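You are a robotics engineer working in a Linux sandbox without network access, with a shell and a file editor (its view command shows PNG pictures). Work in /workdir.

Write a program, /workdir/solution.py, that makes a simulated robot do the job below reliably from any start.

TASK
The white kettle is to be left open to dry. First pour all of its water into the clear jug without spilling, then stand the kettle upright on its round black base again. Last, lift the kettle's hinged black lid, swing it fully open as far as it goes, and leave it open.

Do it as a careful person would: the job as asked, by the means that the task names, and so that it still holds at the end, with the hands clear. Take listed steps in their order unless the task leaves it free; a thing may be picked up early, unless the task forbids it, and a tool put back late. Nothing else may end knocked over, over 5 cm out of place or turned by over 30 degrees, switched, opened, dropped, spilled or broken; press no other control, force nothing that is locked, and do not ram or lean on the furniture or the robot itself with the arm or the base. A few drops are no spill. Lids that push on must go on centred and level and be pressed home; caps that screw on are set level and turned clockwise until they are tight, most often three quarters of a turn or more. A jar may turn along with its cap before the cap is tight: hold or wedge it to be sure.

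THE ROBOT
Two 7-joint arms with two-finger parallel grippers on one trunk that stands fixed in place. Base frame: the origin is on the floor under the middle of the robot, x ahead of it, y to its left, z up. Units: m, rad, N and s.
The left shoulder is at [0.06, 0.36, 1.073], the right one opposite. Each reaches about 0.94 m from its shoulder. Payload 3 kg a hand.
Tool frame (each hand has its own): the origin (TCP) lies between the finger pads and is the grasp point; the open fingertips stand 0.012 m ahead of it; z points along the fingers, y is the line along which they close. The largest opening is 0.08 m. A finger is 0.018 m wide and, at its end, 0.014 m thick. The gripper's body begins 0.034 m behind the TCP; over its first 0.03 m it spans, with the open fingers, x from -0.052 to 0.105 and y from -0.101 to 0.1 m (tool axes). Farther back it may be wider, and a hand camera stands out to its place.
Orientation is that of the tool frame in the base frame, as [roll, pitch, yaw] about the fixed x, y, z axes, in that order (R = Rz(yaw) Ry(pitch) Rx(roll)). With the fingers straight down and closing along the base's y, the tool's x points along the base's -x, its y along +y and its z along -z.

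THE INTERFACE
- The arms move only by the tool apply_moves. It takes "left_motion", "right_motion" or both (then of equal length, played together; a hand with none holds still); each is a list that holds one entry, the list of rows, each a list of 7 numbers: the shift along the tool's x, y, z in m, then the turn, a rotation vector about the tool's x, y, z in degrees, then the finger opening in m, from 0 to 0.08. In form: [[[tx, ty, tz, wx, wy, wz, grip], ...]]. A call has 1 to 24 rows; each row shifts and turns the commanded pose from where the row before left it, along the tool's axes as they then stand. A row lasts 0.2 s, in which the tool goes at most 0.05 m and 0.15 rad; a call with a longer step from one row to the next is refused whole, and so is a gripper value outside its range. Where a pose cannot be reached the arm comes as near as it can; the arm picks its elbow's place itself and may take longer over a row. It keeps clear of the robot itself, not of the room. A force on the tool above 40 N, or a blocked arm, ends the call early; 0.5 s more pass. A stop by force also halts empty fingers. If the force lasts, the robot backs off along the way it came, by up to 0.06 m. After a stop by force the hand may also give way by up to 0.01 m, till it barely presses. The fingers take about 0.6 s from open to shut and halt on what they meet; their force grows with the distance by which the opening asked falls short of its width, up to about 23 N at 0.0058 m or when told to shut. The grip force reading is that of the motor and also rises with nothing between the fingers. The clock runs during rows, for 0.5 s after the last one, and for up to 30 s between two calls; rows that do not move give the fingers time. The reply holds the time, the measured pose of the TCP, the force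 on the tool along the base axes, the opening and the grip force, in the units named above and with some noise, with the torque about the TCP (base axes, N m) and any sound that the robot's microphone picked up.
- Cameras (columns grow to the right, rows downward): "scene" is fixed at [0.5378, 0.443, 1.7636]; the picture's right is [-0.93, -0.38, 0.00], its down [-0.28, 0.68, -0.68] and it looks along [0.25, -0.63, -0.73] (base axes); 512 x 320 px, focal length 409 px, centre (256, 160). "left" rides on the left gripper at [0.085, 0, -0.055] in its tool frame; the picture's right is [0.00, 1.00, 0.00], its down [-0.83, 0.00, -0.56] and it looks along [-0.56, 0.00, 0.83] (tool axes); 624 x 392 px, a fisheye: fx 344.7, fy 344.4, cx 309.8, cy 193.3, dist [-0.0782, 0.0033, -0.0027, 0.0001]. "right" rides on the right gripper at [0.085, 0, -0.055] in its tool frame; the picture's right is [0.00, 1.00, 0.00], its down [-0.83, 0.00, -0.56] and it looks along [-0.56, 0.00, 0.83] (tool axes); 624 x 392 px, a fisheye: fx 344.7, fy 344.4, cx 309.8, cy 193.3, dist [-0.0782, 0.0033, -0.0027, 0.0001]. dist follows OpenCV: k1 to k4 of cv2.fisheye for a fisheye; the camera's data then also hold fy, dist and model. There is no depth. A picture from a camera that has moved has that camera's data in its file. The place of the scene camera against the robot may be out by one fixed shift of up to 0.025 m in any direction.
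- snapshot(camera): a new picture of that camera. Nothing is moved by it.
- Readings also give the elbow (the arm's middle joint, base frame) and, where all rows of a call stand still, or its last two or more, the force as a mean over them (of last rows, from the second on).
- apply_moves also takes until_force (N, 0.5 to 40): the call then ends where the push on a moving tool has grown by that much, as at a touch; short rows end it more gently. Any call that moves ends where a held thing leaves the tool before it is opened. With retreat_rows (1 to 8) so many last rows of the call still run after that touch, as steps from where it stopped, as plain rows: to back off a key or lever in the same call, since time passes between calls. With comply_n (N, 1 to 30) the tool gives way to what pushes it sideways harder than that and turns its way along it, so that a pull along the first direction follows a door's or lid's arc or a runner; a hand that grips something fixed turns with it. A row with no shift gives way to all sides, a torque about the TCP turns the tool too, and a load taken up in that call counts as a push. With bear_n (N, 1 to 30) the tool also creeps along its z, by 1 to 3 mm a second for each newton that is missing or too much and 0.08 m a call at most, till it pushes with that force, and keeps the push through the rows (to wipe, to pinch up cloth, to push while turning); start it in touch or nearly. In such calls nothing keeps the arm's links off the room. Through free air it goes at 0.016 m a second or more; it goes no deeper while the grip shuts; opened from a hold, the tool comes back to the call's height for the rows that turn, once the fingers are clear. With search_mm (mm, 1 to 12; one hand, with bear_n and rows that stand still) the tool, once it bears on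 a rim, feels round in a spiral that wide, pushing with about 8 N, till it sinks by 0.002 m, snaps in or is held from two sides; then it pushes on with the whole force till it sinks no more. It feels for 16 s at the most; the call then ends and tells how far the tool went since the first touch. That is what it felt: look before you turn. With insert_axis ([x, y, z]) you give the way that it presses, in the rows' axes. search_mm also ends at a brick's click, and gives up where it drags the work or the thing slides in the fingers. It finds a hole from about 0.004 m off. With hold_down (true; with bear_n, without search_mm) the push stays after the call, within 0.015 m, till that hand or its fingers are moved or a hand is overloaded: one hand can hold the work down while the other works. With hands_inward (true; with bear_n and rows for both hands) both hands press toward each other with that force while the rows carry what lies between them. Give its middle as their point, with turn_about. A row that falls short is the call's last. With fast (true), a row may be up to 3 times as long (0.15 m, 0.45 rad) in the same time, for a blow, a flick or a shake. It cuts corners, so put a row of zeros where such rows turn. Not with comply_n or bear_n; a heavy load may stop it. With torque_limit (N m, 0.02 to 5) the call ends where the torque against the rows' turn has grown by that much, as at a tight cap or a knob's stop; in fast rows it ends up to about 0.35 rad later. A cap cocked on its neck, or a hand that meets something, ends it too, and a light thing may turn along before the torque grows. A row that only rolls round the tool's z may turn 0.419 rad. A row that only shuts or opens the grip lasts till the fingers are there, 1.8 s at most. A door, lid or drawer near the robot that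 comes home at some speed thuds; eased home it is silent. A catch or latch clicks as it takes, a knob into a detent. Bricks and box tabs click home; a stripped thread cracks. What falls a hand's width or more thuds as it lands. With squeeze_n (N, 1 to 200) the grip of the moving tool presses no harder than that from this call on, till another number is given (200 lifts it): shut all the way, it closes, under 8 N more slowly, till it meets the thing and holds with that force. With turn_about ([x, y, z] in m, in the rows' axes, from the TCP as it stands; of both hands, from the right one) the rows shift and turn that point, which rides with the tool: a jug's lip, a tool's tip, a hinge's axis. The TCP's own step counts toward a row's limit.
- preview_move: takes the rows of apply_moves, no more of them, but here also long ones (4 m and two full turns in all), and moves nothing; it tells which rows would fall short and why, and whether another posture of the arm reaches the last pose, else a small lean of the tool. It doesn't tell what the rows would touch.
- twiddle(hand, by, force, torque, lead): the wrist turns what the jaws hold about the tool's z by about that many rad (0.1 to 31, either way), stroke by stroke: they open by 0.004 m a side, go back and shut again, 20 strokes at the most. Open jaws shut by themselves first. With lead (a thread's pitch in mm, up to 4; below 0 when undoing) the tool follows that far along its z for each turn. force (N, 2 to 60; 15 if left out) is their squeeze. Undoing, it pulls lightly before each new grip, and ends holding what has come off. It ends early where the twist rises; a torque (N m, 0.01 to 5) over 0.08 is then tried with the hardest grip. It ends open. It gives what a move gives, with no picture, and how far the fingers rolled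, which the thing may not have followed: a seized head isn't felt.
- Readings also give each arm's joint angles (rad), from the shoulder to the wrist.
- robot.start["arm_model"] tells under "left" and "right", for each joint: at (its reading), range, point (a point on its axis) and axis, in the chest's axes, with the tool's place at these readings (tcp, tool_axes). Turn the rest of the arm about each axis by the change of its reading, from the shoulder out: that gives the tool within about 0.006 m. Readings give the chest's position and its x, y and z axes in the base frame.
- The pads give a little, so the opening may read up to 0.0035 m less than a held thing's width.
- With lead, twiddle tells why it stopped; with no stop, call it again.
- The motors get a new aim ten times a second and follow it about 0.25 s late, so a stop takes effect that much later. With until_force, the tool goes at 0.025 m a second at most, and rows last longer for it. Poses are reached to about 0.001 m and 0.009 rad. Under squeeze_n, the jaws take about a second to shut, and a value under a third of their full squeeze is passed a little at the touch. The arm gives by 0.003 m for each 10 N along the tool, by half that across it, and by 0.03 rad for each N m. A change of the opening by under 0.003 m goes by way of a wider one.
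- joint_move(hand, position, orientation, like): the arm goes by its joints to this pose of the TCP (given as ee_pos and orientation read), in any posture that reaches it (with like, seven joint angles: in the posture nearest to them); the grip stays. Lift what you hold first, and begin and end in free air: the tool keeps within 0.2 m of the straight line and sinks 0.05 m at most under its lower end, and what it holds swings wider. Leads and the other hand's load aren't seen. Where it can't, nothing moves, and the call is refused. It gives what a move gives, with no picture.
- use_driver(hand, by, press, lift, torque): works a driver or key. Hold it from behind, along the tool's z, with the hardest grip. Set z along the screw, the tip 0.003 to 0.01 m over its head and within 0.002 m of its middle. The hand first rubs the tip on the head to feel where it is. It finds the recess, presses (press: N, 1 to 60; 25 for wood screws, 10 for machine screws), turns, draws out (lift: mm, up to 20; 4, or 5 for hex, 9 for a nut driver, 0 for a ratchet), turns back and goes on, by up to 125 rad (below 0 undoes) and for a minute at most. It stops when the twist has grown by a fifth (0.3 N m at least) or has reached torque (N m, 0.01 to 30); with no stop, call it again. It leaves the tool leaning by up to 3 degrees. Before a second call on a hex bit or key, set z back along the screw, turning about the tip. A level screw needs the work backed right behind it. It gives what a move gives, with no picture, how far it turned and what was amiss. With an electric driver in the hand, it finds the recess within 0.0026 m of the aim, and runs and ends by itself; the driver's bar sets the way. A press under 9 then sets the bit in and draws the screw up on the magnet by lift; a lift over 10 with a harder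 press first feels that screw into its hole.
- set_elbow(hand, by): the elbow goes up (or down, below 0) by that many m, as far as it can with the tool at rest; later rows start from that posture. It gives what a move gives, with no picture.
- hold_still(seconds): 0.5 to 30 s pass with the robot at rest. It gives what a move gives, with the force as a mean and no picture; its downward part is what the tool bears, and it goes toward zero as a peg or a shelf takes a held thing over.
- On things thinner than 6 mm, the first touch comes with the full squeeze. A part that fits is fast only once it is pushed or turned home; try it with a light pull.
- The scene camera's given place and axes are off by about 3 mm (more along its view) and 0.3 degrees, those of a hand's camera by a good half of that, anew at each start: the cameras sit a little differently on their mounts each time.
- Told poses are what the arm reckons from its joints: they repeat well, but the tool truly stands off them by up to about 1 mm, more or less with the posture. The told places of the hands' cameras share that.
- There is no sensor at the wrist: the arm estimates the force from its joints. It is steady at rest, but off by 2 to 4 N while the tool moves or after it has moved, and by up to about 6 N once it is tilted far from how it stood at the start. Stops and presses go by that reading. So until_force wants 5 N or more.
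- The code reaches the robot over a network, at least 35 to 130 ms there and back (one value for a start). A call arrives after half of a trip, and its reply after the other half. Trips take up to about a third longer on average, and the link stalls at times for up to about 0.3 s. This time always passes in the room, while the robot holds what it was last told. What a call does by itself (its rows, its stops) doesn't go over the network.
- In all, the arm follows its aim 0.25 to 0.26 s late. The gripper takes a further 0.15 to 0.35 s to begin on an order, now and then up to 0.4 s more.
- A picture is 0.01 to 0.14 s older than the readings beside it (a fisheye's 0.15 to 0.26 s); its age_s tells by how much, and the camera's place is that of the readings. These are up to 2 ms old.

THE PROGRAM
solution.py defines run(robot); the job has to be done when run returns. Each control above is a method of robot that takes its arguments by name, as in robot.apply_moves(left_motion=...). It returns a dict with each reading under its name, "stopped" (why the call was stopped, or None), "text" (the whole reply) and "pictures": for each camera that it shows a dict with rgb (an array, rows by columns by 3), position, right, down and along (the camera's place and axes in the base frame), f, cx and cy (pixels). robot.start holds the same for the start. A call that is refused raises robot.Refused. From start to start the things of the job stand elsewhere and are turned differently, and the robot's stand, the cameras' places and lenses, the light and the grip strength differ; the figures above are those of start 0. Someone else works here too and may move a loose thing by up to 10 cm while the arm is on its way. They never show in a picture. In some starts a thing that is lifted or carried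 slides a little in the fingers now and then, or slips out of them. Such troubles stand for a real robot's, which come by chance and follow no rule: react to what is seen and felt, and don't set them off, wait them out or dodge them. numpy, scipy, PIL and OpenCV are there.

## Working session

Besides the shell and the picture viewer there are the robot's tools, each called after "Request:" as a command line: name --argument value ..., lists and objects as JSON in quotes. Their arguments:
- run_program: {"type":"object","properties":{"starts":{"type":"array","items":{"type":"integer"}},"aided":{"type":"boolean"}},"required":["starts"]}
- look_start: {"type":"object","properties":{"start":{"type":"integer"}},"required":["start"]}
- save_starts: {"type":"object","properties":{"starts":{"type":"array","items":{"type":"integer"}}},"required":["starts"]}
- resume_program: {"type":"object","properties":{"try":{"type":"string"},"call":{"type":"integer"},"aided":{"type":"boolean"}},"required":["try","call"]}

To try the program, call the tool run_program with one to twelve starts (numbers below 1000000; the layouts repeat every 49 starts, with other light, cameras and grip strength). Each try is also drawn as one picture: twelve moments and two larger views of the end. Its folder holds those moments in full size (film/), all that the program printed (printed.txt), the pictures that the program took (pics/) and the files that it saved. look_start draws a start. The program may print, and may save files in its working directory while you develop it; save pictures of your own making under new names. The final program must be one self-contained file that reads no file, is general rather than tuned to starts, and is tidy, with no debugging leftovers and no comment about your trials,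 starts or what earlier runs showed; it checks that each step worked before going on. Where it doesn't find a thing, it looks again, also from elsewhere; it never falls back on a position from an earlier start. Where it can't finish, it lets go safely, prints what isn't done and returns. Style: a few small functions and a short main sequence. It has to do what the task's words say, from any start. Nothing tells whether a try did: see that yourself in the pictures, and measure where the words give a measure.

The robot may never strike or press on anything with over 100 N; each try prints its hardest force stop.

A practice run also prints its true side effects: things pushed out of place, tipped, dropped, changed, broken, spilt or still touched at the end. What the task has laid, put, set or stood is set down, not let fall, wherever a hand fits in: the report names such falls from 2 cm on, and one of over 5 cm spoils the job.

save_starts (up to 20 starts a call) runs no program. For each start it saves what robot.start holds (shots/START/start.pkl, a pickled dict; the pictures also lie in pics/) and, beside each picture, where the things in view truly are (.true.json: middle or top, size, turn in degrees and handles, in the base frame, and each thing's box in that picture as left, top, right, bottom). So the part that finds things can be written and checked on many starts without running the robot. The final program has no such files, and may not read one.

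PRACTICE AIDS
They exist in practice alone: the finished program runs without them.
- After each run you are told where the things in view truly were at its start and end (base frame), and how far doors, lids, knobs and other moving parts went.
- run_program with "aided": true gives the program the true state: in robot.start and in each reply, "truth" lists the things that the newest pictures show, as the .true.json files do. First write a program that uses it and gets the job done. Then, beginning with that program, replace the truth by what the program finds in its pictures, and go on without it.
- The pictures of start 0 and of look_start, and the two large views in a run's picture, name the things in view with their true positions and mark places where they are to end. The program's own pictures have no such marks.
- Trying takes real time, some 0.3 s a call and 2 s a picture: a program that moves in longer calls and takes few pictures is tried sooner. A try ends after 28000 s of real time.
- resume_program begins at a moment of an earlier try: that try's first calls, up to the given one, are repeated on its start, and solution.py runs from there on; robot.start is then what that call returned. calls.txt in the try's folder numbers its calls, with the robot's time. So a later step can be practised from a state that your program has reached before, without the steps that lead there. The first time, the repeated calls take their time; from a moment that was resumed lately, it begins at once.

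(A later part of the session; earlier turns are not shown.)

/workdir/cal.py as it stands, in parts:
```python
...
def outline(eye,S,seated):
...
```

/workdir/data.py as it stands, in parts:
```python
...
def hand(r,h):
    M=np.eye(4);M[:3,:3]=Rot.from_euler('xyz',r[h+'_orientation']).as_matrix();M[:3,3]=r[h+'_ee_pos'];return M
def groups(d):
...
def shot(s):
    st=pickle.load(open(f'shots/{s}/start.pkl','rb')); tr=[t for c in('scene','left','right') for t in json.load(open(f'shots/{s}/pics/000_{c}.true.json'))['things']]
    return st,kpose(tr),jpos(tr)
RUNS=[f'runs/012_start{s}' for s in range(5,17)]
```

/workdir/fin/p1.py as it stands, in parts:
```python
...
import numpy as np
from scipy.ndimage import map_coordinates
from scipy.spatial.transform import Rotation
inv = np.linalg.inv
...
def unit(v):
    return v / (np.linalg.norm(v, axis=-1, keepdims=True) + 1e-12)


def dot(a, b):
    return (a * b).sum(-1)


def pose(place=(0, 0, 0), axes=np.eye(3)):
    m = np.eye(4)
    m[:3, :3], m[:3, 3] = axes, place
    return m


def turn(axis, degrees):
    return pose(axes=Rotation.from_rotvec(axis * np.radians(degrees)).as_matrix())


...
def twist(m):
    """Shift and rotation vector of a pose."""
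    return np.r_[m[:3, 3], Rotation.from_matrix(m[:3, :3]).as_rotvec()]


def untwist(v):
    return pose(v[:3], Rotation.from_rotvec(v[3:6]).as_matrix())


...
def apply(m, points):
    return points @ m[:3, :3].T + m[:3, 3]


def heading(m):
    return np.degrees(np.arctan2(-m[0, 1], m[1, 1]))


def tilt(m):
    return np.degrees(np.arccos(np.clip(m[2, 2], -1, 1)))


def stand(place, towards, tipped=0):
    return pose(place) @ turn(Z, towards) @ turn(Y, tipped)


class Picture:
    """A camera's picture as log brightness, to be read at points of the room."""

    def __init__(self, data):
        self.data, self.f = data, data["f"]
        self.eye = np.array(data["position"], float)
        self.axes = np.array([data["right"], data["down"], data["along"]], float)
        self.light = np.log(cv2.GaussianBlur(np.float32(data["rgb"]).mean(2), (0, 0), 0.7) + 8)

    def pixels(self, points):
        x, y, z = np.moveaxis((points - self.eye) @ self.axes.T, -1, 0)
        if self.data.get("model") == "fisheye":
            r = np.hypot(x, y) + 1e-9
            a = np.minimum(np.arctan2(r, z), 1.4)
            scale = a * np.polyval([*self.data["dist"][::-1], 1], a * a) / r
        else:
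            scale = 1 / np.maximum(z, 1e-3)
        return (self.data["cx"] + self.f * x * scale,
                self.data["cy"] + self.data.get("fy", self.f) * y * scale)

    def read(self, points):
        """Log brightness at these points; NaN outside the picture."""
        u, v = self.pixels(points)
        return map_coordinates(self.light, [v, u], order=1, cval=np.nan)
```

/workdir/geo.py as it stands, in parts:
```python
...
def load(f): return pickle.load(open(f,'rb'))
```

View /workdir/pics/a.png

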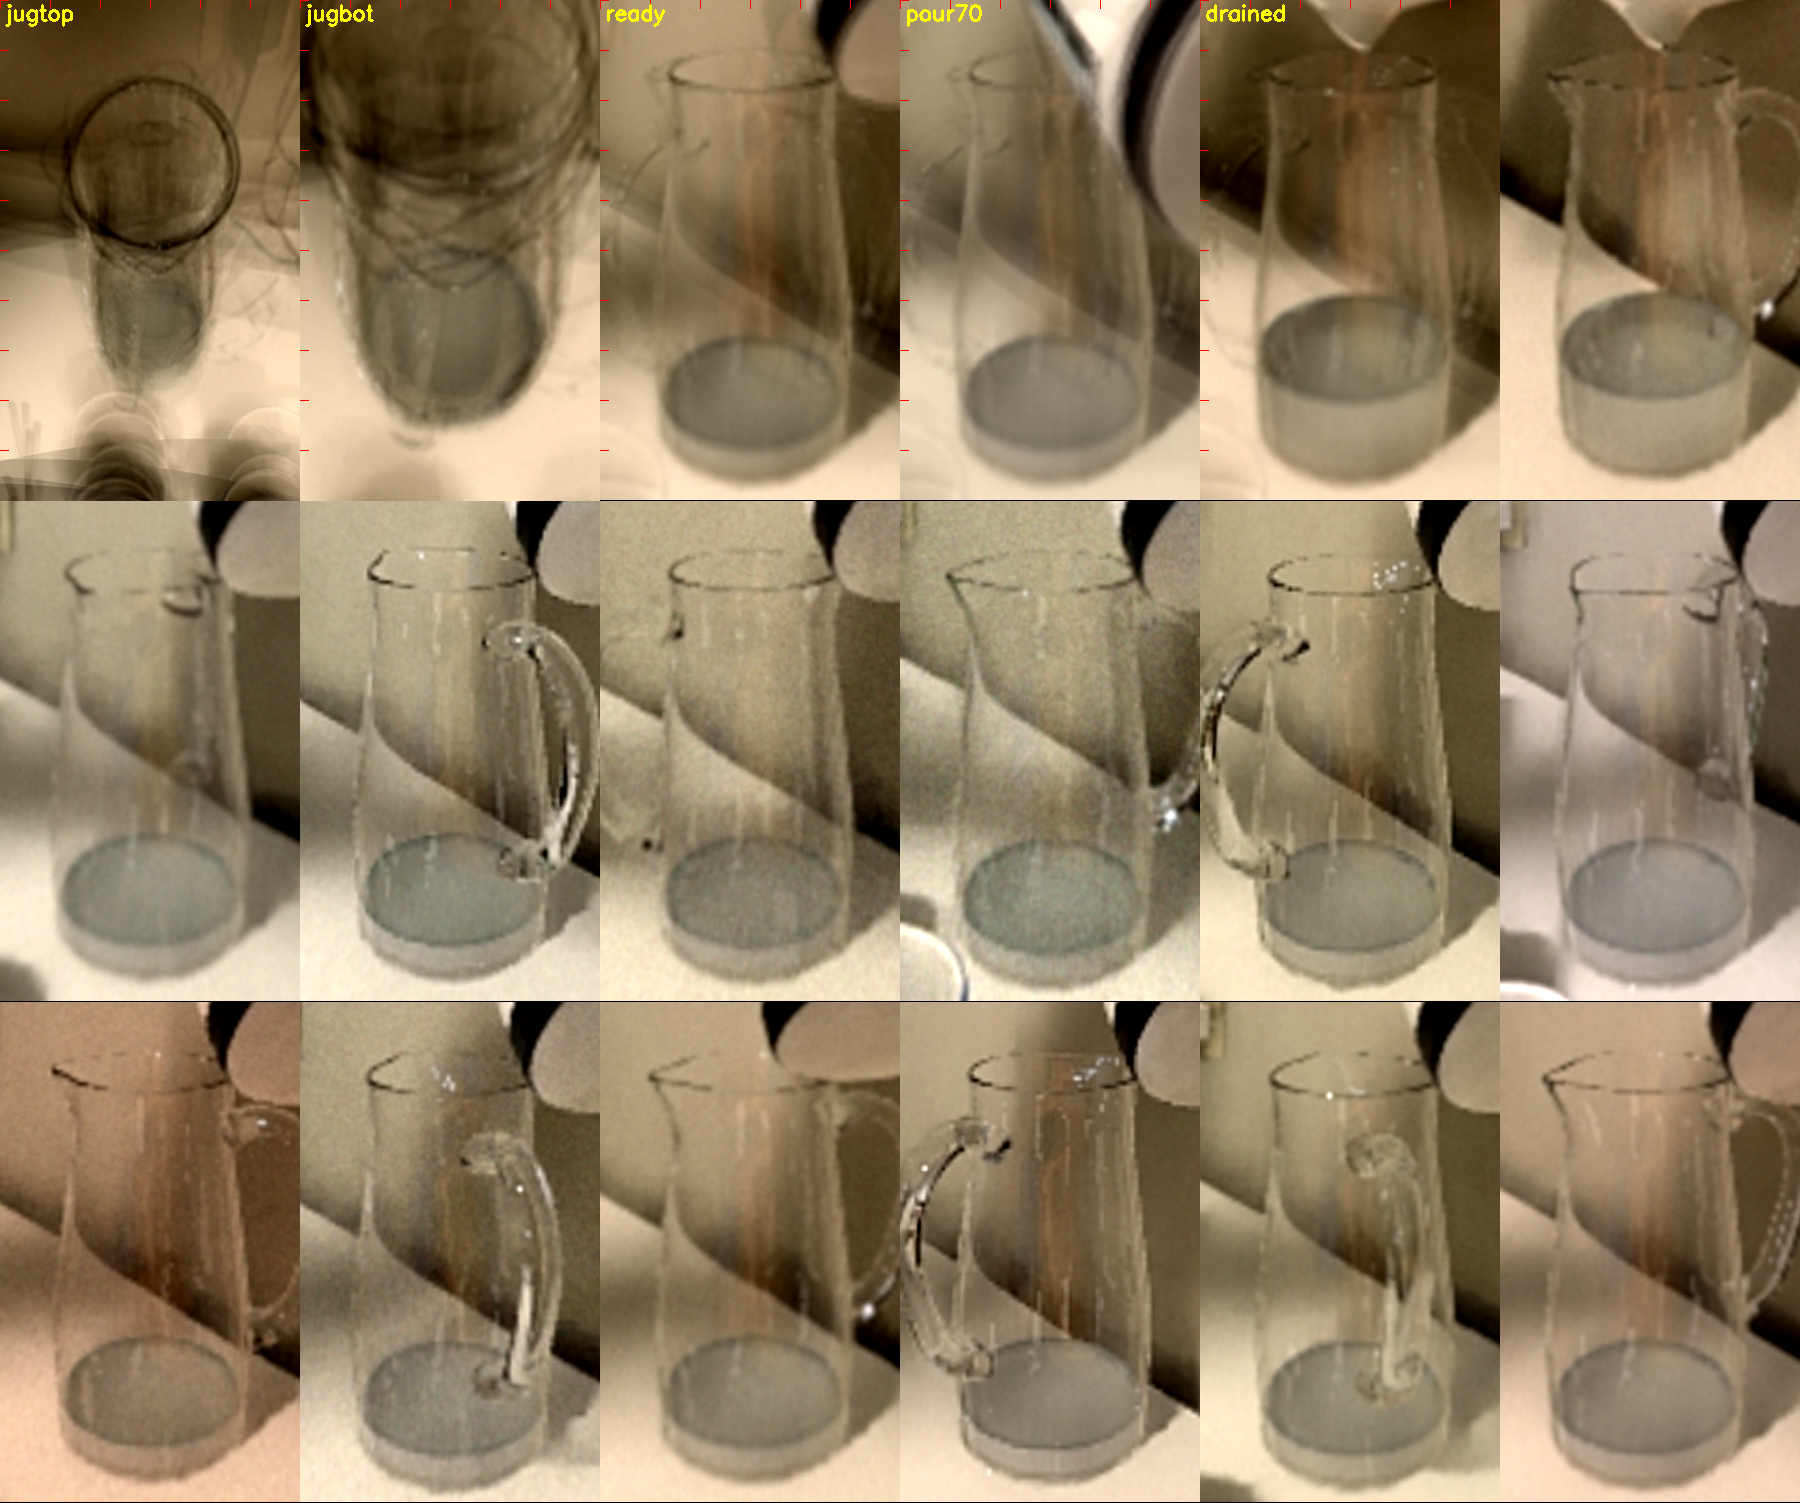

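```bash
cd /workdir; cat > fin/p2.py <<'E'


# The things' shapes. The kettle's frame has its origin on the counter under the seated kettle,
# x towards the spout and z up; the jug's frame has its origin under the middle of the jug.
LIP = np.array([0.076, 0, 0.209])
HINGE = np.array([-0.062, 0, 0.215])
KNOB = np.array([0.013, 0, 0.238])
TOP_BAR = np.array([-0.088, 0, 0.1945])
HANDLE = CubicSpline(np.linspace(0, 1, 11), 1e-3 * np.array([
    [-68, 0, 193.2], [-85, 0, 195.1], [-101.2, 0, 194.3], [-113.8, 0, 186.7], [-120.9, 0, 172.1],
    [-123, 0, 145], [-124.9, 0, 115], [-126, 0, 87], [-120.5, 0, 70.1], [-108, 0, 60.3],
    [-87.7, 0, 54.1]]))
JUG_RIM = 0.209
JUG_FLOOR = 0.017
CIRCLE = np.array([[np.cos(a), np.sin(a), 0] for a in np.linspace(0, 2 * np.pi, 48, endpoint=False)])


# An outline, as seen from an eye, is a list of rows: a point, and the way from dark to light there.
def ring(eye, radius, height, side=0, way=1):
    """A level circle: all of it, its near side (1) or its far side (-1); light outside for way 1."""
    points = radius * CIRCLE + height * Z
    view = unit(eye - points)
    out = unit(np.cross(np.cross(Z, CIRCLE), view))
    if side:
        out *= np.sign(out[:, 2:]) * way
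        return np.c_[points, out][side * dot(CIRCLE, view) > 0.1]
    return np.c_[points, out * np.sign(dot(out, CIRCLE))[:, None] * way]


def lens(eye, middle, radius, half_height):
    """A flattened ball."""
    size = np.array([radius, radius, half_height])
    e = (eye - middle) / size
    u = unit(np.cross(e, Z + 0.01 * X))
    round_it = CIRCLE[:, :1] * u + CIRCLE[:, 1:2] * unit(np.cross(e, u))
    p = e / dot(e, e) + np.sqrt(1 - 1 / dot(e, e)) * round_it
    return np.c_[middle + size * p, unit(p / size)]


def not_behind_body(eye, rows):
    p, d = rows[:, :3], eye - rows[:, :3]
    ends = np.sort((np.array([0.016, 0.21]) - p[:, 2:]) / (d[:, 2:] + 1e-9))
    t = np.clip(-dot(p[:, :2], d[:, :2]) / dot(d[:, :2], d[:, :2]), *ends.T)
    q = p + t[:, None] * d
    inside = np.hypot(q[:, 0], q[:, 1]) < np.interp(q[:, 2], [0.016, 0.21], [0.077, 0.059])
    return rows[~(inside & (t > 0) & (t < 1))]


def handle_outline(eye):
    t = np.linspace(0, 1, 31)
    middle, along = HANDLE(t), unit(HANDLE(t, 1))
    view = unit(eye - middle)
    out = unit(np.cross(along, view))
    across = np.abs(dot(along, view)) < 0.8
    return np.vstack([np.c_[middle + 0.0113 * n, n][across] for n in (out, -out)])


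def lid_outline(eye):
    lid = lens(eye, 0.214 * Z, 0.059, 0.009)
    return lid[(lid[:, 0] > -0.053) & (lid[:, 0] < 0.04)]


def base_outline(eye):
    return np.vstack([ring(eye, 0.0897, 0.001, 1, -1), ring(eye, 0.0897, 0.022, -1, 1)])


def round_outline(eye):
    """The black parts of the seated kettle that look alike however it is turned."""
    parts = [lens(eye, 0.214 * Z, 0.059, 0.009), ring(eye, 0.0785, 0.032, 1, 1), base_outline(eye)]
    return not_behind_body(eye, np.vstack(parts))[::2]


def seated_outline(eye):
    parts = [handle_outline(eye), lid_outline(eye), ring(eye, 0.0785, 0.032, 1, 1), base_outline(eye)]
    return not_behind_body(eye, np.vstack(parts))


def lifted_outline(eye):
    parts = [handle_outline(eye), ring(eye, 0.0785, 0.032, 1, 1), ring(eye, 0.0767, 0.017, 1, -1)]
    return not_behind_body(eye, np.vstack(parts))


def jug_outline(eye):
    """The greyish floor, the foot, and the rim, which is a thin dark line."""
    rim = np.vstack([ring(eye, 0.049, JUG_RIM, way=w)[::2] for w in (1, -1)])
    rim[:, :3] += JUG_GAP * rim[:, 3:]
    return np.vstack([ring(eye, 0.052, JUG_FLOOR), ring(eye, 0.056, 0.001, 1, -1), rim])


def grid(x, y, z, step):
    """Shifts of up to x, y and z either way."""
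    axes = [np.arange(-round(r / step), round(r / step) + 1) * step for r in (x, y, z)]
    return np.stack(np.meshgrid(*axes), -1).reshape(-1, 3)


def search(pictures, outline, guesses, shifts, gap, full=0.6):
    """The best of these poses under these shifts, and its score: 1 if all the outline goes from
    dark to light by the contrast 'full' within the gap."""
    best = (None, -np.inf)
    for guess in guesses:
        score, count = np.zeros(len(shifts)), 0
        for picture in pictures:
            rows = outline(apply(inv(guess), picture.eye))
            dark, light = (picture.read(apply(guess, rows[:, :3] + g * rows[:, 3:]) + shifts[:, None])
                           for g in (-gap, gap))
            score += np.nan_to_num(np.clip((light - dark) / full, -1, 1)).sum(1)
            count += len(rows)
        if score.max() / count > best[1]:
            best = (pose(shifts[score.argmax()]) @ guess, score.max() / count)
    return best
JUG_GAP=0.003
E
sed -i 's/^from scipy.ndimage/from scipy.interpolate import CubicSpline\nfrom scipy.ndimage/' fin/p1.py
cat > tj.py <<'E'
from data import *
exec(open('fin/p1.py').read()); exec(open('fin/p2.py').read())
D={}
for d in RUNS:
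    for g in groups(d):
        for cam,c in g['pics'].items(): D.setdefault(g['name']+cam,[]).append((Picture(c),g['J'][0]))
# mean profiles
s=np.arange(-0.012,0.0121,0.001)
for nm in('jugleft','readyright','drainedright'):
    for lab,f in(('floor',lambda e:ring(e,0.052,0.017)),('floorN',lambda e:ring(e,0.052,0.017,1,-1)),('floorF',lambda e:ring(e,0.052,0.017,-1,1)),('foot',lambda e:ring(e,0.056,0.001,1,-1)),('rim',lambda e:ring(e,0.049,0.209)),('rimN',lambda e:ring(e,0.049,0.209,1,-1)),('rimF',lambda e:ring(e,0.049,0.209,-1,1)))[:7 if nm[0]!='d' else 0]+((('wN',lambda e:ring(e,0.055,0.042,1,-1)),('wF',lambda e:ring(e,0.055,0.042,-1,1))) if nm[0]=='d' else ()):
        pr=[]
        for pic,J in D[nm]:
            r=f(pic.eye-J); L=pic.read(J+r[:,None,:3]+s[:,None]*r[:,None,3:]); pr.append(np.median(L-L.mean(1,keepdims=True),0))
        print(nm,lab,' '.join('%d'%v for v in 100*np.mean(pr,0)))
E
python tj.py
```

```text
jugleft floor -4 -4 -6 -6 -7 -7 -8 -9 -9 -9 -9 -8 -6 -3 0 2 4 7 10 12 15 16 18 19 20
jugleft floorN -13 -12 -12 -11 -11 -11 -12 -12 -12 -11 -10 -10 -8 -5 -1 1 6 10 14 18 21 23 24 25 26
jugleft floorF 0 0 0 0 0 -1 -2 -4 -5 -6 -5 -4 -2 -1 0 2 3 4 4 4 4 4 5 5 6
jugleft foot -24 -24 -24 -22 -19 -17 -12 -8 -4 0 2 5 8 9 11 12 13 13 13 13 13 13 14 14 14
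jugleft rim 3 3 3 4 5 5 6 5 5 3 0 -8 -9 -8 -6 -2 2 4 6 6 6 6 7 7 7
jugleft rimN 1 2 3 3 3 3 2 0 -4 -11 -14 -13 -17 -10 -8 0 7 10 13 14 16 15 17 18 19
jugleft rimF 2 2 3 4 4 4 5 5 5 3 -1 -5 -7 -9 -10 -6 -1 2 4 5 5 5 5 5 5
readyright floor -2 -2 -2 -3 -3 -3 -4 -5 -6 -7 -6 -6 -4 -1 1 3 5 6 6 6 5 5 5 6 7
readyright floorN -5 -5 -5 -6 -6 -6 -7 -7 -8 -8 -7 -6 -3 0 3 6 7 8 8 8 7 7 7 8 11
readyright floorF 2 2 2 2 2 1 0 0 -2 -3 -4 -5 -5 -4 -2 0 2 3 3 2 2 2 1 0 0
readyright foot -17 -15 -14 -14 -14 -14 -15 -15 -14 -12 -8 -3 1 5 8 11 13 14 14 15 15 15 15 16 16
readyright rim 1 1 2 2 2 2 2 2 1 0 -1 -3 -4 -4 -2 0 0 1 1 1 1 1 1 1 1
readyright rimN 3 3 3 4 4 4 3 3 2 0 -3 -6 -8 -8 -5 -2 0 0 0 0 0 0 0 0 0
readyright rimF 0 0 0 0 0 1 1 0 0 0 0 -1 -2 -1 -1 0 0 1 1 1 1 1 1 2 2
drainedright wN -7 -7 -7 -8 -8 -8 -9 -9 -8 -6 -4 -1 1 4 6 7 7 7 7 7 7 7 7 7 6
drainedright wF -6 -6 -7 -7 -7 -7 -7 -8 -8 -8 -7 -5 -3 0 2 5 8 11 12 12 12 11 11 10 9
```

```bash
cd /workdir; sed -i 's/ring(eye, 0.052, JUG_FLOOR)/ring(eye, 0.0545, JUG_FLOOR)/; s/^JUG_FLOOR = 0.017/JUG_FLOOR = 0.0175/' fin/p2.py; cat > tj.py <<'E'
from data import *
import time
exec(open('fin/p1.py').read()); exec(open('fin/p2.py').read())
D={}
for d in RUNS:
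    for g in groups(d):
        for cam,c in g['pics'].items(): D.setdefault(g['name']+cam,[]).append(([Picture(c)],g['J'][0]))
for s in range(0,49,3):
    st,K,J=shot(s); D.setdefault('start',[]).append(([Picture(c) for c in st['pictures'].values()],J[0])); D.setdefault('starthands',[]).append(([Picture(st['pictures'][c]) for c in('left','right')],J[0]))
rng=np.random.default_rng(0)
for nm in('jugleft','readyright','pour60right','pour70right','pour77right','start','starthands'):
  for full in(0.06,0.12):
    R=[]; t=time.time()
    for pics,J in D[nm]:
        g=pose(J+rng.uniform(-.06,.06,3)*[1,1,0]); G=grid(.18,.18,0,.003); far=np.linalg.norm(g[:3,3]+G-J,axis=1)>0.02
        a,sa=search(pics,jug_outline,[g],G[~far],JUG_GAP,full); b,sb=search(pics,jug_outline,[g],G[far],JUG_GAP,full)
        a,sa=search(pics,jug_outline,[a],grid(.006,.006,0,.001),JUG_GAP,full); b,sb=search(pics,jug_outline,[b],grid(.002,.002,0,.001),JUG_GAP,full)
        R.append([*(1e3*(a[:2,3]-J[:2])),sa,sb])
    R=np.array(R); print(nm,full,'err',np.round(R[:,:2].mean(0),1),np.round(np.abs(R[:,:2]).max(0),1),'score',np.round([R[:,2].min(),R[:,2].mean()],2),'false',np.round([R[:,3].mean(),R[:,3].max()],2),'minratio',np.round((R[:,2]/R[:,3]).min(),2),'t',round((time.time()-t)/len(R),1))
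E
python tj.py
```

```text
jugleft 0.06 err [ 0.  -0.3] [2.9 4.1] score [0.66 0.78] false [0.39 0.5 ] minratio 1.58 t 0.3
jugleft 0.12 err [ 0.7 -0.2] [5.5 4.5] score [0.61 0.74] false [0.34 0.53] minratio 1.21 t 0.3
readyright 0.06 err [0.3 1.1] [3.4 5.6] score [0.56 0.77] false [0.47 0.63] minratio 1.22 t 0.3
readyright 0.12 err [0.  0.5] [3.4 4.8] score [0.54 0.69] false [0.35 0.49] minratio 1.39 t 0.3
pour60right 0.06 err [-0.  1.] [3.9 4.8] score [0.45 0.64] false [0.49 0.56] minratio 1.02 t 0.3
pour60right 0.12 err [0.2 0.3] [3.4 3.8] score [0.43 0.58] false [0.41 0.47] minratio 1.23 t 0.3
pour70right 0.06 err [0.6 0.1] [4.  5.3] score [0.47 0.67] false [0.48 0.58] minratio 1.02 t 0.3
pour70right 0.12 err [ 0.8 -0.7] [3.7 5.5] score [0.44 0.62] false [0.39 0.52] minratio 1.12 t 0.3
pour77right 0.06 err [0.8 1.5] [4.9 5.1] score [0.47 0.69] false [0.44 0.58] minratio 1.13 t 0.3
pour77right 0.12 err [0.3 0.1] [5.  3.5] score [0.47 0.63] false [0.36 0.5 ] minratio 1.17 t 0.3
start 0.06 err [-1.1 -2.2] [3.6 4.6] score [0.38 0.55] false [0.36 0.46] minratio 0.91 t 0.9
start 0.12 err [-1.1 -2.1] [3.8 5. ] score [0.32 0.49] false [0.29 0.39] minratio 0.82 t 0.9
starthands 0.06 err [-0.5 -2.1] [3. 6.] score [0.46 0.72] false [0.41 0.52] minratio 0.99 t 0.7
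starthands 0.12 err [-0.6 -2.1] [2.8 6.5] score [0.41 0.64] false [0.33 0.43] minratio 0.96 t 0.7
```

```bash
cd /workdir; cat > tj2.py <<'E'
from data import *
import time
exec(open('fin/p1.py').read()); exec(open('fin/p2.py').read())
D={}
for d in RUNS+['runs/011_start3']:
    for g in groups(d):
        for cam,c in g['pics'].items(): D.setdefault(g['name']+cam,[]).append(([Picture(c)],g['J'][0]))
for s in range(0,49,2):
    st,K,J=shot(s); D.setdefault('start',[]).append(([Picture(c) for c in st['pictures'].values()],J[0]))
rng=np.random.default_rng(0)
def feats(pic,g,G):
    eye=pic.eye-g; rgb=np.float32(pic.data['rgb']); L=pic.light; C=cv2.GaussianBlur(np.log(rgb[...,0]+8)-np.log(rgb[...,1:].mean(2)+8),(0,0),1.5)
    def rd(im,P): 
        u,v=pic.pixels(g+P+G[:,None]); return map_coordinates(im,[v,u],order=1,cval=np.nan)
    cl=lambda a,f:np.nan_to_num(np.clip(a/f,-1,1)).mean(1)
    F={}
    for nm,r in(('fN',ring(eye,.0545,.0175,1,-1)),('fF',ring(eye,.0545,.0175,-1,1)),('foot',ring(eye,.056,.001,1,-1))):
        P,N=r[:,:3],r[:,3:]; a,b,c,d=[rd(L,P+s*N) for s in(-.007,-.0025,.0025,.007)]
        F[nm]=cl(c-b,.1); F[nm+'p']=cl((c-b)-np.maximum(np.abs(b-a),np.abs(d-c))*0.7,.06)
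    r=ring(eye,.049,.209); P,N=r[:,:3],r[:,3:]; a,b,c=[rd(L,P+s*N) for s in(-.004,0,.004)]
    F['rim']=(cl(a-b,.1)+cl(c-b,.1))/2; F['rimp']=cl(np.minimum(a,c)-b,.06); F['rimq']=np.nan_to_num(np.clip((np.minimum(a,c)-b)/.06,0,1)).mean(1)
    r=ring(eye,.0545,.0175)[::2]; P,N=r[:,:3],r[:,3:]
    F['col']=cl(rd(C,P+.012*N)-rd(C,P-.008*N),.04)
    return F
out={}
for nm in('jugleft','readyright','pour60right','pour70right','pour77right','start'):
    out[nm]=[]
    for pics,J in D[nm]:
        g=J+rng.uniform(-.06,.06,3)*[1,1,0]; G=grid(.18,.18,0,.003); far=np.linalg.norm(g+G-J,axis=1)>0.02
        Fs=[feats(p,g,G) for p in pics]; out[nm].append(({k:np.mean([F[k] for F in Fs],0).astype('f4') for k in Fs[0]},far,(g+G-J).astype('f4')))
pickle.dump(out,open('/tmp/jf.pkl','wb'))
E
python tj2.py; cat > tj3.py <<'E'
import pickle,numpy as np
out=pickle.load(open('/tmp/jf.pkl','rb'))
pos=lambda a:np.maximum(a,0.03)
V={'base':lambda F:(F['fN']+F['fF']+F['foot']+2*F['rim'])/5,
'base+col':lambda F:(F['fN']+F['fF']+F['foot']+2*F['rim']+2*F['col'])/7,
'geo':lambda F:(pos(F['fN'])*pos(F['fF'])*pos(F['foot'])*pos(F['rim']))**.25,
'geocol':lambda F:(pos(F['fN'])*pos(F['fF'])*pos(F['foot'])*pos(F['rim'])*pos(F['col']))**.2,
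'geocol2':lambda F:(pos((F['fN']+F['fF']+F['foot'])/3)*pos(F['rimq'])*pos(F['col']))**(1/3),
'geocol3':lambda F:(pos((F['fN']+F['fF']+F['foot'])/3)*pos(F['rim'])*pos(F['col']))**(1/3),
'peak':lambda F:(F['fNp']+F['fFp']+F['footp']+2*F['rimq'])/5,
'peakcol':lambda F:(F['fNp']+F['fFp']+F['footp']+2*F['rimq']+2*F['col'])/7,
'qcol':lambda F:(F['fN']+F['fF']+F['foot']+2*F['rimq']+2*F['col'])/7,
'col':lambda F:F['col']}
for k,f in V.items():
    s=k.ljust(9)
    for nm,L in out.items():
        R=np.array([[f(F)[~far].max(),f(F)[far].max()] for F,far,e in L]); s+=' | %s %.2f %.2f %.2f'%(nm[:6],R[:,0].min(),R[:,1].max(),(R[:,0]-R[:,1]).min())
    print(s)
for nm in('readyright','pour70right','jugleft','start'):
    print(nm,[np.round(1e3*e[far][V['base+col'](F)[far].argmax()][:2]).astype(int).tolist() for F,far,e in out[nm]])
E
python tj3.py
```

```text
base      | juglef 0.54 0.50 0.25 | readyr 0.58 0.41 0.23 | pour60 0.19 0.47 -0.28 | pour70 0.14 0.46 -0.32 | pour77 0.29 0.45 -0.16 | start nan nan nan
base+col  | juglef 0.48 0.53 0.20 | readyr 0.63 0.44 0.19 | pour60 0.30 0.50 -0.21 | pour70 0.10 0.46 -0.37 | pour77 0.26 0.44 -0.17 | start nan nan nan
geo       | juglef 0.50 0.46 0.23 | readyr 0.39 0.42 0.10 | pour60 0.17 0.47 -0.31 | pour70 0.12 0.46 -0.34 | pour77 0.18 0.46 -0.27 | start nan nan nan
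geocol    | juglef 0.47 0.47 0.24 | readyr 0.45 0.34 0.11 | pour60 0.21 0.43 -0.22 | pour70 0.09 0.45 -0.37 | pour77 0.19 0.38 -0.18 | start nan nan nan
geocol2   | juglef 0.47 0.38 0.20 | readyr 0.65 0.35 0.30 | pour60 0.23 0.45 -0.22 | pour70 0.09 0.44 -0.35 | pour77 0.22 0.34 -0.11 | start nan nan nan
geocol3   | juglef 0.46 0.38 0.23 | readyr 0.62 0.33 0.33 | pour60 0.24 0.35 -0.11 | pour70 0.08 0.39 -0.31 | pour77 0.22 0.30 -0.08 | start nan nan nan
peak      | juglef 0.24 0.18 0.12 | readyr 0.50 0.21 0.33 | pour60 0.04 0.21 -0.17 | pour70 -0.04 0.21 -0.25 | pour77 0.17 0.20 -0.03 | start nan nan nan
peakcol   | juglef 0.27 0.30 0.19 | readyr 0.57 0.24 0.33 | pour60 0.18 0.29 -0.11 | pour70 -0.03 0.28 -0.32 | pour77 0.18 0.26 -0.05 | start nan nan nan
qcol      | juglef 0.49 0.54 0.21 | readyr 0.65 0.47 0.18 | pour60 0.29 0.54 -0.24 | pour70 0.11 0.49 -0.36 | pour77 0.28 0.46 -0.17 | start nan nan nan
col       | juglef 0.40 0.71 -0.10 | readyr 0.77 0.81 0.01 | pour60 0.57 0.84 -0.26 | pour70 0.12 0.81 -0.69 | pour77 0.26 0.75 -0.26 | start 0.44 0.75 -0.18
readyright [[-116, 189], [20, 2], [20, -3], [-137, -14], [-121, 225], [16, 12], [21, 1], [10, -18], [22, -3], [-156, 188], [-110, 186], [-22, -8]]
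pour70right [[-11, -19], [23, 2], [-184, 40], [-20, -5], [-13, -15], [-13, -20], [19, 19], [-133, 194], [19, 17], [-154, 186], [-98, 208], [15, 17], [-185, -106]]
jugleft [[-11, -22], [20, 17], [19, -8], [13, -16], [13, 16], [-81, 215], [21, 12], [-132, 197], [29, 4], [19, 16], [-1, 23], [21, 9], [-74, 224]]
start [[-177, -70], [-18, 10], [-6, -19], [-217, -108], [-156, -96], [-231, -180], [-219, -169], [15, -13], [-135, -183], [-148, -124], [-180, -91], [-158, -99], [-159, -31], [-17, 13], [-193, -63], [7, -19], [-206, -115], [-182, -142], [-158, 209], [7, -20], [-97, 214], [-54, 204], [-155, 215], [-171, -99], [-197, -112]]/workdir/tj2.py:15: RuntimeWarning: Mean of empty slice.
  cl=lambda a,f:np.nan_to_num(np.clip(a/f,-1,1)).mean(1)
numpy/_core/_methods.py:136: RuntimeWarning: invalid value encountered in divide
  ret = um.true_divide(
```

```bash
cd /workdir; python - <<'E'
s=open('fin/p1.py').read()
a=s.index('class Picture')
s=s[:a]+'''class Picture:
    """A camera's picture as log brightness and as tint, to be read at points of the room."""

    def __init__(self, data):
        self.data, self.f = data, data["f"]
        self.eye = np.array(data["position"], float)
        self.axes = np.array([data["right"], data["down"], data["along"]], float)
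        rgb = np.float32(data["rgb"]) + 8
        self.light = np.log(cv2.GaussianBlur(rgb.mean(2), (0, 0), 0.7))
        self.redness = cv2.GaussianBlur(np.log(rgb[..., 0] / rgb[..., 1:].mean(2)), (0, 0), 1.5)

    def pixels(self, points):
        x, y, z = np.moveaxis((points - self.eye) @ self.axes.T, -1, 0)
        if self.data.get("model") == "fisheye":
            r = np.hypot(x, y) + 1e-9
            a = np.minimum(np.arctan2(r, z), 1.4)
            scale = a * np.polyval([*self.data["dist"][::-1], 1], a * a) / r
        else:
            scale = 1 / np.maximum(z, 1e-3)
        return (self.data["cx"] + self.f * x * scale,
                self.data["cy"] + self.data.get("fy", self.f) * y * scale)

    def read(self, layer, points):
        """The layer's values at these points; NaN outside the picture."""
        u, v = self.pixels(points)
        return map_coordinates(layer, [v, u], order=1, cval=np.nan)

    def rise(self, layer, rows, places, start, end, full):
        """For an outline put at each of the places: by how much, as a share of 'full', the layer
        rises across it on average."""
        a, b = (self.read(layer, rows[:, :3] + s * rows[:, 3:] + places[:, None]) for s in (start, end))
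        return np.nan_to_num(np.clip((b - a) / full, -1, 1)).sum(1) / max(1, len(rows))
'''
open('fin/p1.py','w').write(s)
s=open('fin/p2.py').read()
a=s.index('def jug_outline')
s=s[:a]+'''def standing_outline(eye):
    parts = [handle_outline(eye), lid_outline(eye), ring(eye, 0.0785, 0.032, 1, 1)]
    return not_behind_body(eye, np.vstack(parts))


def grid(x, y, z, step):
    """Shifts of up to x, y and z either way."""
    axes = [np.arange(-round(r / step), round(r / step) + 1) * step for r in (x, y, z)]
    return np.stack(np.meshgrid(*axes), -1).reshape(-1, 3)


def search(pictures, outline, guesses, shifts, gap):
    """The pose, among the guesses under the shifts, whose outline best parts black from light."""
    best, best_score = None, -np.inf
    for guess in guesses:
        score = 0
        for picture in pictures:
            rows = outline(apply(inv(guess), picture.eye))
            rows = np.c_[apply(guess, rows[:, :3]), rows[:, 3:] @ guess[:3, :3].T]
            score = score + picture.rise(picture.light, rows, shifts, -gap, gap, 0.6)
        if score.max() > best_score:
            best, best_score = pose(shifts[score.argmax()]) @ guess, score.max()
    return best


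def edges(picture, where, rows, reach):
    """How far off each row the nearest strong edge lies, in steps of about a pixel; whether there is
    one; the length of a step; whether the row is in the picture."""
    step = np.maximum(np.linalg.norm(apply(where, rows[:, :3]) - picture.eye, axis=1) / picture.f, 0.0007)
    s = np.arange(-reach - 1.5, reach + 1.6, 0.5)
    points = rows[:, None, :3] + (step[:, None] * s)[..., None] * rows[:, None, 3:]
    light = picture.read(picture.light, apply(where, points))
    strong = np.nan_to_num(light[:, 6:] - light[:, :-6]) > 0.25
    slope = np.nan_to_num(np.exp(light[:, 4:-2]) - np.exp(light[:, 2:-4])) * strong
    slope = np.maximum(slope, 0) * np.exp(-0.5 * (s[3:-3] / reach) ** 2)
    peak = slope.argmax(1)
    near = slope * (np.abs(np.arange(slope.shape[1]) - peak[:, None]) <= 2)
    found = (slope.max(1) > 0) & (peak > 0) & (peak < slope.shape[1] - 1)
    return near @ s[3:-3] / (near.sum(1) + 1e-9), found, step, np.isfinite(light[:, len(s) // 2])


def refine(picture, outline, where, expected, spread, about=np.zeros(3)):
    """Pull a pose onto the picture's edges. 'spread' tells how far it may shift and turn, round the
    point 'about', from what is expected. Gives the pose and the share of its outline on an edge."""
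    pivot, stiff = pose(about), np.diag(1 / np.square(spread))
    for reach in (9, 7, 5, 4, 3, 3):
        rows = outline(apply(inv(where), picture.eye))
        off, found, step, _ = edges(picture, where, rows, reach)
        slope = np.c_[rows[:, 3:], np.cross(rows[:, :3] - about, rows[:, 3:])] / step[:, None]
        so_far, move = twist(inv(expected @ pivot) @ where @ pivot), np.zeros(6)
        for _ in range(5):
            weighted = slope.T * 0.3 * found / (1 + (2 * (off - slope @ move) / reach) ** 2) ** 2
            move = np.linalg.solve(weighted @ slope + stiff, weighted @ off - stiff @ so_far)
        where = where @ pivot @ untwist(move) @ inv(pivot)
    off, found, _, in_view = edges(picture, where, outline(apply(inv(where), picture.eye)), 3)
    return where, np.sum(found & (np.abs(off) < 1.5)) / max(in_view.sum(), 0.6 * len(off), 1)


def kettle_anywhere(pictures):
    """A rough pose of the seated kettle, from pictures taken at different places."""
    anchors = [pose((x, y, 0.8)) for x in (0.6, 0.87) for y in (-0.54, -0.27, 0, 0.27, 0.54)]
    rough = search(pictures, round_outline, anchors, grid(0.135, 0.135, 0.12, 0.015), 0.009)
    rough = search(pictures, round_outline, [rough], grid(0.02, 0.02, 0.02, 0.005), 0.005)
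    turned = [rough @ turn(Z, a) for a in range(0, 360, 5)]
    return search(pictures, seated_outline, turned, grid(0.005, 0.005, 0.005, 0.005), 0.005)


def seated_kettle(picture, guess):
    """The kettle on its base, in a close picture, up to 0.13 m from the guess; None if not seen."""
    turned = [guess @ turn(Z, a) for a in range(-48, 49, 8)]
    far = search([picture], seated_outline, turned, grid(0.13, 0.13, 0, 0.008), 0.006)
    spread = (0.02, 0.02, 0.003, 0.002, 0.002, 0.3)
    fits = [refine(picture, seated_outline, g, g, spread) for g in (guess, far)]
    where, share = max(fits, key=lambda fit: fit[1])
    return stand(where[:3, 3], heading(where)) if share > SEEN else None


def held_kettle(picture, expected):
    """The kettle in the hand, where it can swing about the top bar; None if not seen."""
    bar = pose(TOP_BAR)
    swung = [expected @ bar @ turn(Y, a) @ turn(X, b) @ inv(bar)
             for a in np.arange(-24, 25, 1.5) for b in (-6, -3, 0, 3, 6)]
    far = search([picture], lifted_outline, swung, grid(0.004, 0.004, 0.004, 0.004), 0.004)
    spread = (0.005, 0.003, 0.002, 0.06, 0.2, 0.05)
    fits = [refine(picture, lifted_outline, g, expected, spread, TOP_BAR) for g in (expected, far)]
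    where, share = max(fits, key=lambda fit: fit[1])
    return where if share > SEEN else None


def jug_score(picture, middle, shifts, level):
    """How well the jug shows at each place: the edges of its foot and of its floor or water, which
    is bluish, and its rim, which is a thin dark line."""
    eye, places = picture.eye - middle, middle + shifts
    disc, rim = ring(eye, 0.0545, level), ring(eye, 0.049, JUG_RIM)
    lines = np.vstack([disc, ring(eye, 0.056, 0.001, 1, -1)])
    signs = [picture.rise(picture.light, lines, places, -0.0025, 0.0025, 0.1),
             picture.rise(picture.redness, disc[::2], places, -0.008, 0.012, 0.04),
             sum(picture.rise(picture.light, rim, places, 0, s, 0.1) for s in (-0.004, 0.004)) / 2]
    return np.cbrt(np.prod(np.maximum(signs, 0.03), axis=0))


def jug_near(picture, guess, reach, level=JUG_FLOOR):
    """The jug's place within reach (along x, along y) of the guess; None if not seen."""
    for shifts in (grid(*reach, 0, 0.003), grid(0.003, 0.003, 0, 0.001)):
        score = jug_score(picture, guess, shifts, level)
        guess = guess + shifts[score.argmax()]
    return guess, score.max()


def water_level(picture, jug):
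    """The height of the bluish disc in the jug."""
    levels = np.arange(0.008, 0.12, 0.001)
    disc = ring(picture.eye - jug, 0.055, 0.03)
    places = jug + (levels[:, None] - 0.03) * Z
    score = (picture.rise(picture.light, disc, places, -0.002, 0.002, 0.15)
             + picture.rise(picture.redness, disc, places, -0.004, 0.004, 0.04))
    return levels[score.argmax()]
SEEN=0.0
'''
open('fin/p2.py','w').write(s)
E
cat > tk.py <<'E'
from data import *
import time,sys
exec(open('fin/p1.py').read()); exec(open('fin/p2.py').read())
np.set_printoptions(linewidth=200,suppress=True)
rng=np.random.default_rng(0); sc=np.array([1e3]*3+[57.3]*3)
def rep(nm,E): E=np.array(E); print(nm.ljust(13),'mean',np.round(E.mean(0),1),'max',np.round(np.abs(E).max(0),1),'share',np.round([E[:,-1].min(),E[:,-1].mean()],2))
if 'a' in sys.argv[1]:
    E=[];t=time.time()
    for s in range(49):
        st,K,J=shot(s); r=kettle_anywhere([Picture(c) for c in st['pictures'].values()]); E.append(twist(inv(K)@r)*sc)
    rep('start',E); print((time.time()-t)/49)
GS=[groups(d) for d in RUNS]
_ref=refine; shares=[]
def refine(*a,**k):
    r=_ref(*a,**k); shares.append(r[1]); return r
if 's' in sys.argv[1]:
    D={};t=time.time();n=0
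    for G in GS:
        for g in G:
            if g['name'] in('kettle','post','turned','bar','stood','knob','grip','touch'):
              for big in(0,1):
                pic=Picture(g['pics'].get('right') or g['pics']['left']); K=g['K']; guess=stand(K[:3,3]+rng.uniform(-1,1,3)*([.09,.09,.003] if big else [.006,.006,.003]),heading(K)+rng.uniform(-1,1)*(35 if big else 4))
                shares.clear(); r=seated_kettle(pic,guess); n+=1; D.setdefault(g['name']+str(big),[]).append([*twist(inv(K)@r)*sc,max(shares)])
    for k,E in D.items(): rep(k,E)
    print((time.time()-t)/n)
if 'h' in sys.argv[1]:
    D={};t=time.time();n=0
    for G in GS:
        hold=None
        for g in G:
            if g['name']=='stood': break
            if g['name']=='grip': K=seated_kettle(Picture(g['pics']['right']),g['K']); hold=inv(K)@hand(g['read'],'left'); continue
            if hold is None: continue
            H=hand(g['read'],'left'); shares.clear(); r=held_kettle(Picture(g['pics']['right']),H@inv(hold)); n+=1; hold=inv(r)@H; K=g['K']
            D.setdefault(g['name'],[]).append([*twist(inv(K)@r)*sc,*1e3*(apply(r,LIP)-apply(K,LIP)),max(shares)])
    for k,E in D.items(): rep(k,E)
    print((time.time()-t)/n)
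if 'j' in sys.argv[1]:
    D={}
    for G in GS:
        lv=[]
        for g in G:
            if g['name'][:4] in('pour','read','drai'):
                pic=Picture(g['pics']['right']); J=g['J'][0]
                if g['name']=='ready': J0,s=jug_near(pic,J+rng.uniform(-.1,.1,3)*[1,1,0],(.14,.14))
                l=water_level(pic,J0); j,s=jug_near(pic,J0,(.13,.13),l); lv.append((round(tilt(g['K'])),round(l*1e3))); D.setdefault(g['name'],[]).append([*1e3*(j-J),s])
        print(lv)
    for k,E in D.items(): rep(k,E)
E
python tk.py ashj
```

```text
start         mean [-2.5 -0.6 -4.4 -0.   0.   0.2] max [ 8.5 15.  20.1  0.   0.1  5. ] share [-4.98  0.2 ]
1.8961273358792674
kettle0       mean [-0.7 -0.6 -0.6  0.  -0.   0.2  0.9] max [3.2 2.8 3.8 0.  0.1 0.4 0.9] share [0.84 0.87]
kettle1       mean [-0.7 -0.6 -0.6  0.  -0.   0.2  0.9] max [3.3 2.8 3.7 0.  0.1 0.4 0.9] share [0.84 0.87]
post0         mean [ 0.3 -0.7  0.7 -0.  -0.  -0.7  0.7] max [4.7 2.2 2.3 0.  0.1 8.4 0.8] share [0.47 0.75]
post1         mean [ 12.6 -37.9   0.9  -0.   -0.  -13.7   0.5] max [ 64.1 120.3   3.7   0.    0.1  42.2   0.8] share [0.18 0.5 ]
turned0       mean [ 0.8 -0.3 -0.8  0.  -0.1  0.1  0.8] max [4.3 3.1 2.7 0.2 0.3 1.1 0.8] share [0.75 0.77]
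turned1       mean [ 0.7 -0.3 -0.8  0.  -0.1  0.1  0.8] max [4.2 3.1 2.8 0.2 0.3 1.1 0.8] share [0.75 0.77]
bar0          mean [-1.4  1.   2.6  0.  -0.1 -0.2  0.8] max [5.5 4.7 5.7 0.2 0.3 0.5 0.8] share [0.73 0.8 ]
bar1          mean [-1.3  1.   2.6  0.  -0.1 -0.2  0.8] max [5.5 4.7 5.7 0.2 0.3 0.5 0.9] share [0.73 0.8 ]
grip0         mean [ 0.4 -0.2 -0.3 -0.  -0.1 -0.1  0.7] max [3.9 2.7 2.7 0.3 0.4 3.7 0.7] share [0.55 0.68]
grip1         mean [ 7.5  1.1 -1.2 -0.  -0.1  0.7  0.6] max [34.6  6.5  4.2  0.3  0.4  7.5  0.7] share [0.42 0.63]
touch0        mean [ 2.2 -0.  -0.5  0.   0.1 -0.3  0.7] max [25.3  5.2  2.   0.2  0.3  4.5  0.7] share [0.56 0.69]
touch1        mean [ 9.9  1.7 -1.6  0.   0.1  0.8  0.6] max [32.6  8.8  5.5  0.2  0.3  5.1  0.7] share [0.4 0.6]
stood0        mean [ 0.8 -0.3 -0.8 -0.  -0.1  0.   0.8] max [3.5 2.7 2.4 0.3 0.2 0.4 0.8] share [0.73 0.76]
stood1        mean [ 0.8 -0.3 -0.9 -0.  -0.1 -0.   0.8] max [3.5 2.8 2.6 0.3 0.2 0.4 0.8] share [0.72 0.76]
knob0         mean [ 0.5 -0.2  0.3 -0.  -0.1 -0.3  0.7] max [ 3.9  2.1  4.6  0.3  0.2 15.5  0.7] share [0.65 0.68]
knob1         mean [ 43.1 -13.7  -0.5  -0.   -0.1   0.9   0.5] max [255.8  84.3   2.3   0.3   0.3  80.7   0.7] share [0.14 0.54]
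0.25349462032318115
lift          mean [ 0.9 -2.8  0.7 -0.4 -0.5 -0.7  1.5 -1.9  1.3  0.5] max [7.7 8.5 3.8 1.6 2.  1.4 3.4 5.9 5.8 0.6] share [0.47 0.55]
up            mean [-0.5 -1.5  0.8 -0.2 -0.2 -0.4  0.4 -1.7  1.1  0.8] max [4.7 4.5 3.9 0.6 1.3 0.8 1.6 6.  4.2 0.9] share [0.77 0.8 ]
ready         mean [ 0.4  0.3 -0.4  0.2  0.1 -0.1  0.8 -0.  -1.   0.8] max [1.9 2.5 3.3 0.9 1.3 1.2 2.7 1.2 6.5 0.8] share [0.77 0.79]
pour60        mean [ 0.5  0.1 -0.8  0.4  0.  -0.5  1.8 -0.9 -0.9  0.9] max [2.7 3.5 2.9 1.4 1.1 1.1 4.4 2.7 4.  0.9] share [0.85 0.87]
pour70        mean [ 1.   0.2 -0.3  0.4 -0.1 -0.5  1.7 -0.4 -0.7  0.8] max [3.1 2.7 3.9 1.3 1.1 1.6 5.2 5.2 3.8 0.8] share [0.74 0.76]
pour77        mean [ 0.8  0.2 -0.6  0.3 -0.  -0.5  1.3 -0.7 -0.8  0.8] max [2.9 1.7 2.5 0.9 0.8 1.3 3.  3.1 3.7 0.8] share [0.75 0.76]
pour84        mean [ 1.2  0.  -0.3  0.3 -0.1 -0.5  1.6 -0.5 -0.8  0.8] max [3.4 2.  3.2 0.7 0.9 1.5 3.4 4.2 3.7 0.8] share [0.74 0.76]
pour91        mean [ 1.3 -0.  -0.6  0.5  0.1 -0.6  2.3 -1.3 -1.5  0.7] max [3.2 1.6 3.3 0.7 0.6 1.2 4.1 4.8 4.4 0.8] share [0.7  0.74]
pour98        mean [ 1.3  0.2 -0.4  0.4  0.1 -0.4  1.6 -1.2 -1.7  0.8] max [2.7 1.6 2.6 0.9 0.7 1.5 3.8 4.8 4.3 0.8] share [0.71 0.76]
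pour105       mean [ 1.3  0.1 -0.   0.2  0.2 -0.2  0.7 -1.  -1.8  0.8] max [3.8 2.1 2.7 0.8 0.8 1.2 3.9 5.5 4.2 0.8] share [0.74 0.77]
pour112       mean [ 1.7  0.2  0.1  0.   0.2  0.3 -0.9 -0.9 -2.3  0.8] max [3.5 2.5 2.  0.9 1.  0.9 4.8 5.7 4.3 0.9] share [0.77 0.8 ]
drained       mean [ 1.6  0.   0.4 -0.1  0.2  0.4 -1.  -0.6 -2.3  0.8] max [3.1 2.4 2.5 1.  0.9 0.8 4.9 5.2 4.3 0.9] share [0.78 0.81]
back          mean [-1.  -0.9 -0.1 -0.1  0.5 -0.3  1.1  0.1 -0.9  0.8] max [3.5 2.9 2.3 0.5 1.3 0.9 3.2 4.6 4.1 0.9] share [0.69 0.82]
down          mean [-11.8  -3.8  -3.7  -1.4   3.4   0.7  -1.7   1.5  -9.2   0.6] max [25.9  7.1 10.6  2.6  8.3  2.5  6.9  7.5 23.4  0.7] share [0.47 0.61]
touch         mean [-19.1  -6.8  -6.2  -2.3   5.7   1.   -1.9   2.3 -15.5   0.6] max [35.4 15.4 12.8  4.2 10.2  2.6  6.8  6.1 30.   0.6] share [0.51 0.57]
0.18216226374109587
[(41, 18), (56, 17), (69, 17), (76, 17), (80, 20), (88, 31), (98, 44), (105, 44), (112, 44), (112, 43)]
[(45, 16), (59, 16), (70, 16), (77, 16), (84, 21), (91, 35), (98, 43), (105, 43), (112, 43), (112, 43)]
[(44, 16), (59, 17), (70, 17), (76, 17), (84, 22), (91, 35), (98, 43), (105, 45), (112, 42), (112, 43)]
[(44, 17), (60, 16), (70, 16), (77, 16), (84, 22), (91, 36), (98, 44), (104, 43), (112, 43), (112, 43)]
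[(44, 18), (58, 18), (70, 18), (77, 18), (84, 22), (91, 38), (98, 46), (105, 46), (112, 46), (112, 46)]
[(44, 18), (59, 19), (70, 19), (77, 19), (84, 24), (90, 37), (98, 46), (105, 46), (112, 45), (112, 45)]
[(44, 18), (60, 18), (70, 18), (76, 18), (84, 23), (91, 36), (97, 42), (105, 43), (112, 43), (112, 43)]
[(44, 17), (60, 16), (70, 16), (77, 16), (84, 23), (91, 35), (98, 44), (105, 43), (112, 43), (112, 44)]
[(35, 18), (58, 18), (59, 18), (75, 18), (78, 18), (88, 31), (97, 45), (105, 44), (112, 44), (112, 44)]
[(44, 17), (59, 16), (70, 16), (76, 16), (84, 23), (91, 34), (98, 44), (105, 44), (112, 44), (112, 44)]
[(44, 18), (57, 18), (70, 18), (76, 18), (79, 18), (88, 31), (98, 45), (105, 44), (111, 44), (111, 44)]
[(44, 16), (59, 16), (70, 16), (76, 16), (79, 16), (88, 30), (98, 44), (105, 43), (112, 42), (112, 42)]
ready         mean [0.7 0.4 0.  0.7] max [4.1 5.2 0.  0.8] share [0.62 0.71]
pour60        mean [-0.3  0.2  0.   0.6] max [5.1 5.2 0.  0.7] share [0.5  0.56]
pour70        mean [0.6 0.3 0.  0.6] max [6.1 6.2 0.  0.7] share [0.48 0.6 ]
pour77        mean [0.2 0.7 0.  0.6] max [5.1 5.9 0.  0.7] share [0.49 0.59]
pour84        mean [0.2 0.6 0.  0.6] max [5.1 5.2 0.  0.7] share [0.49 0.58]
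pour91        mean [0.5 0.1 0.  0.6] max [5.1 6.2 0.  0.6] share [0.46 0.55]
pour98        mean [0.9 0.1 0.  0.6] max [6.1 5.8 0.  0.7] share [0.47 0.57]
pour105       mean [0.9 0.  0.  0.6] max [5.1 4.9 0.  0.6] share [0.5  0.55]
pour112       mean [ 0.9 -0.   0.   0.6] max [5.1 4.8 0.  0.6] share [0.47 0.55]
drained       mean [ 0.7 -0.   0.   0.6] max [5.1 5.8 0.  0.6] share [0.48 0.55]
```

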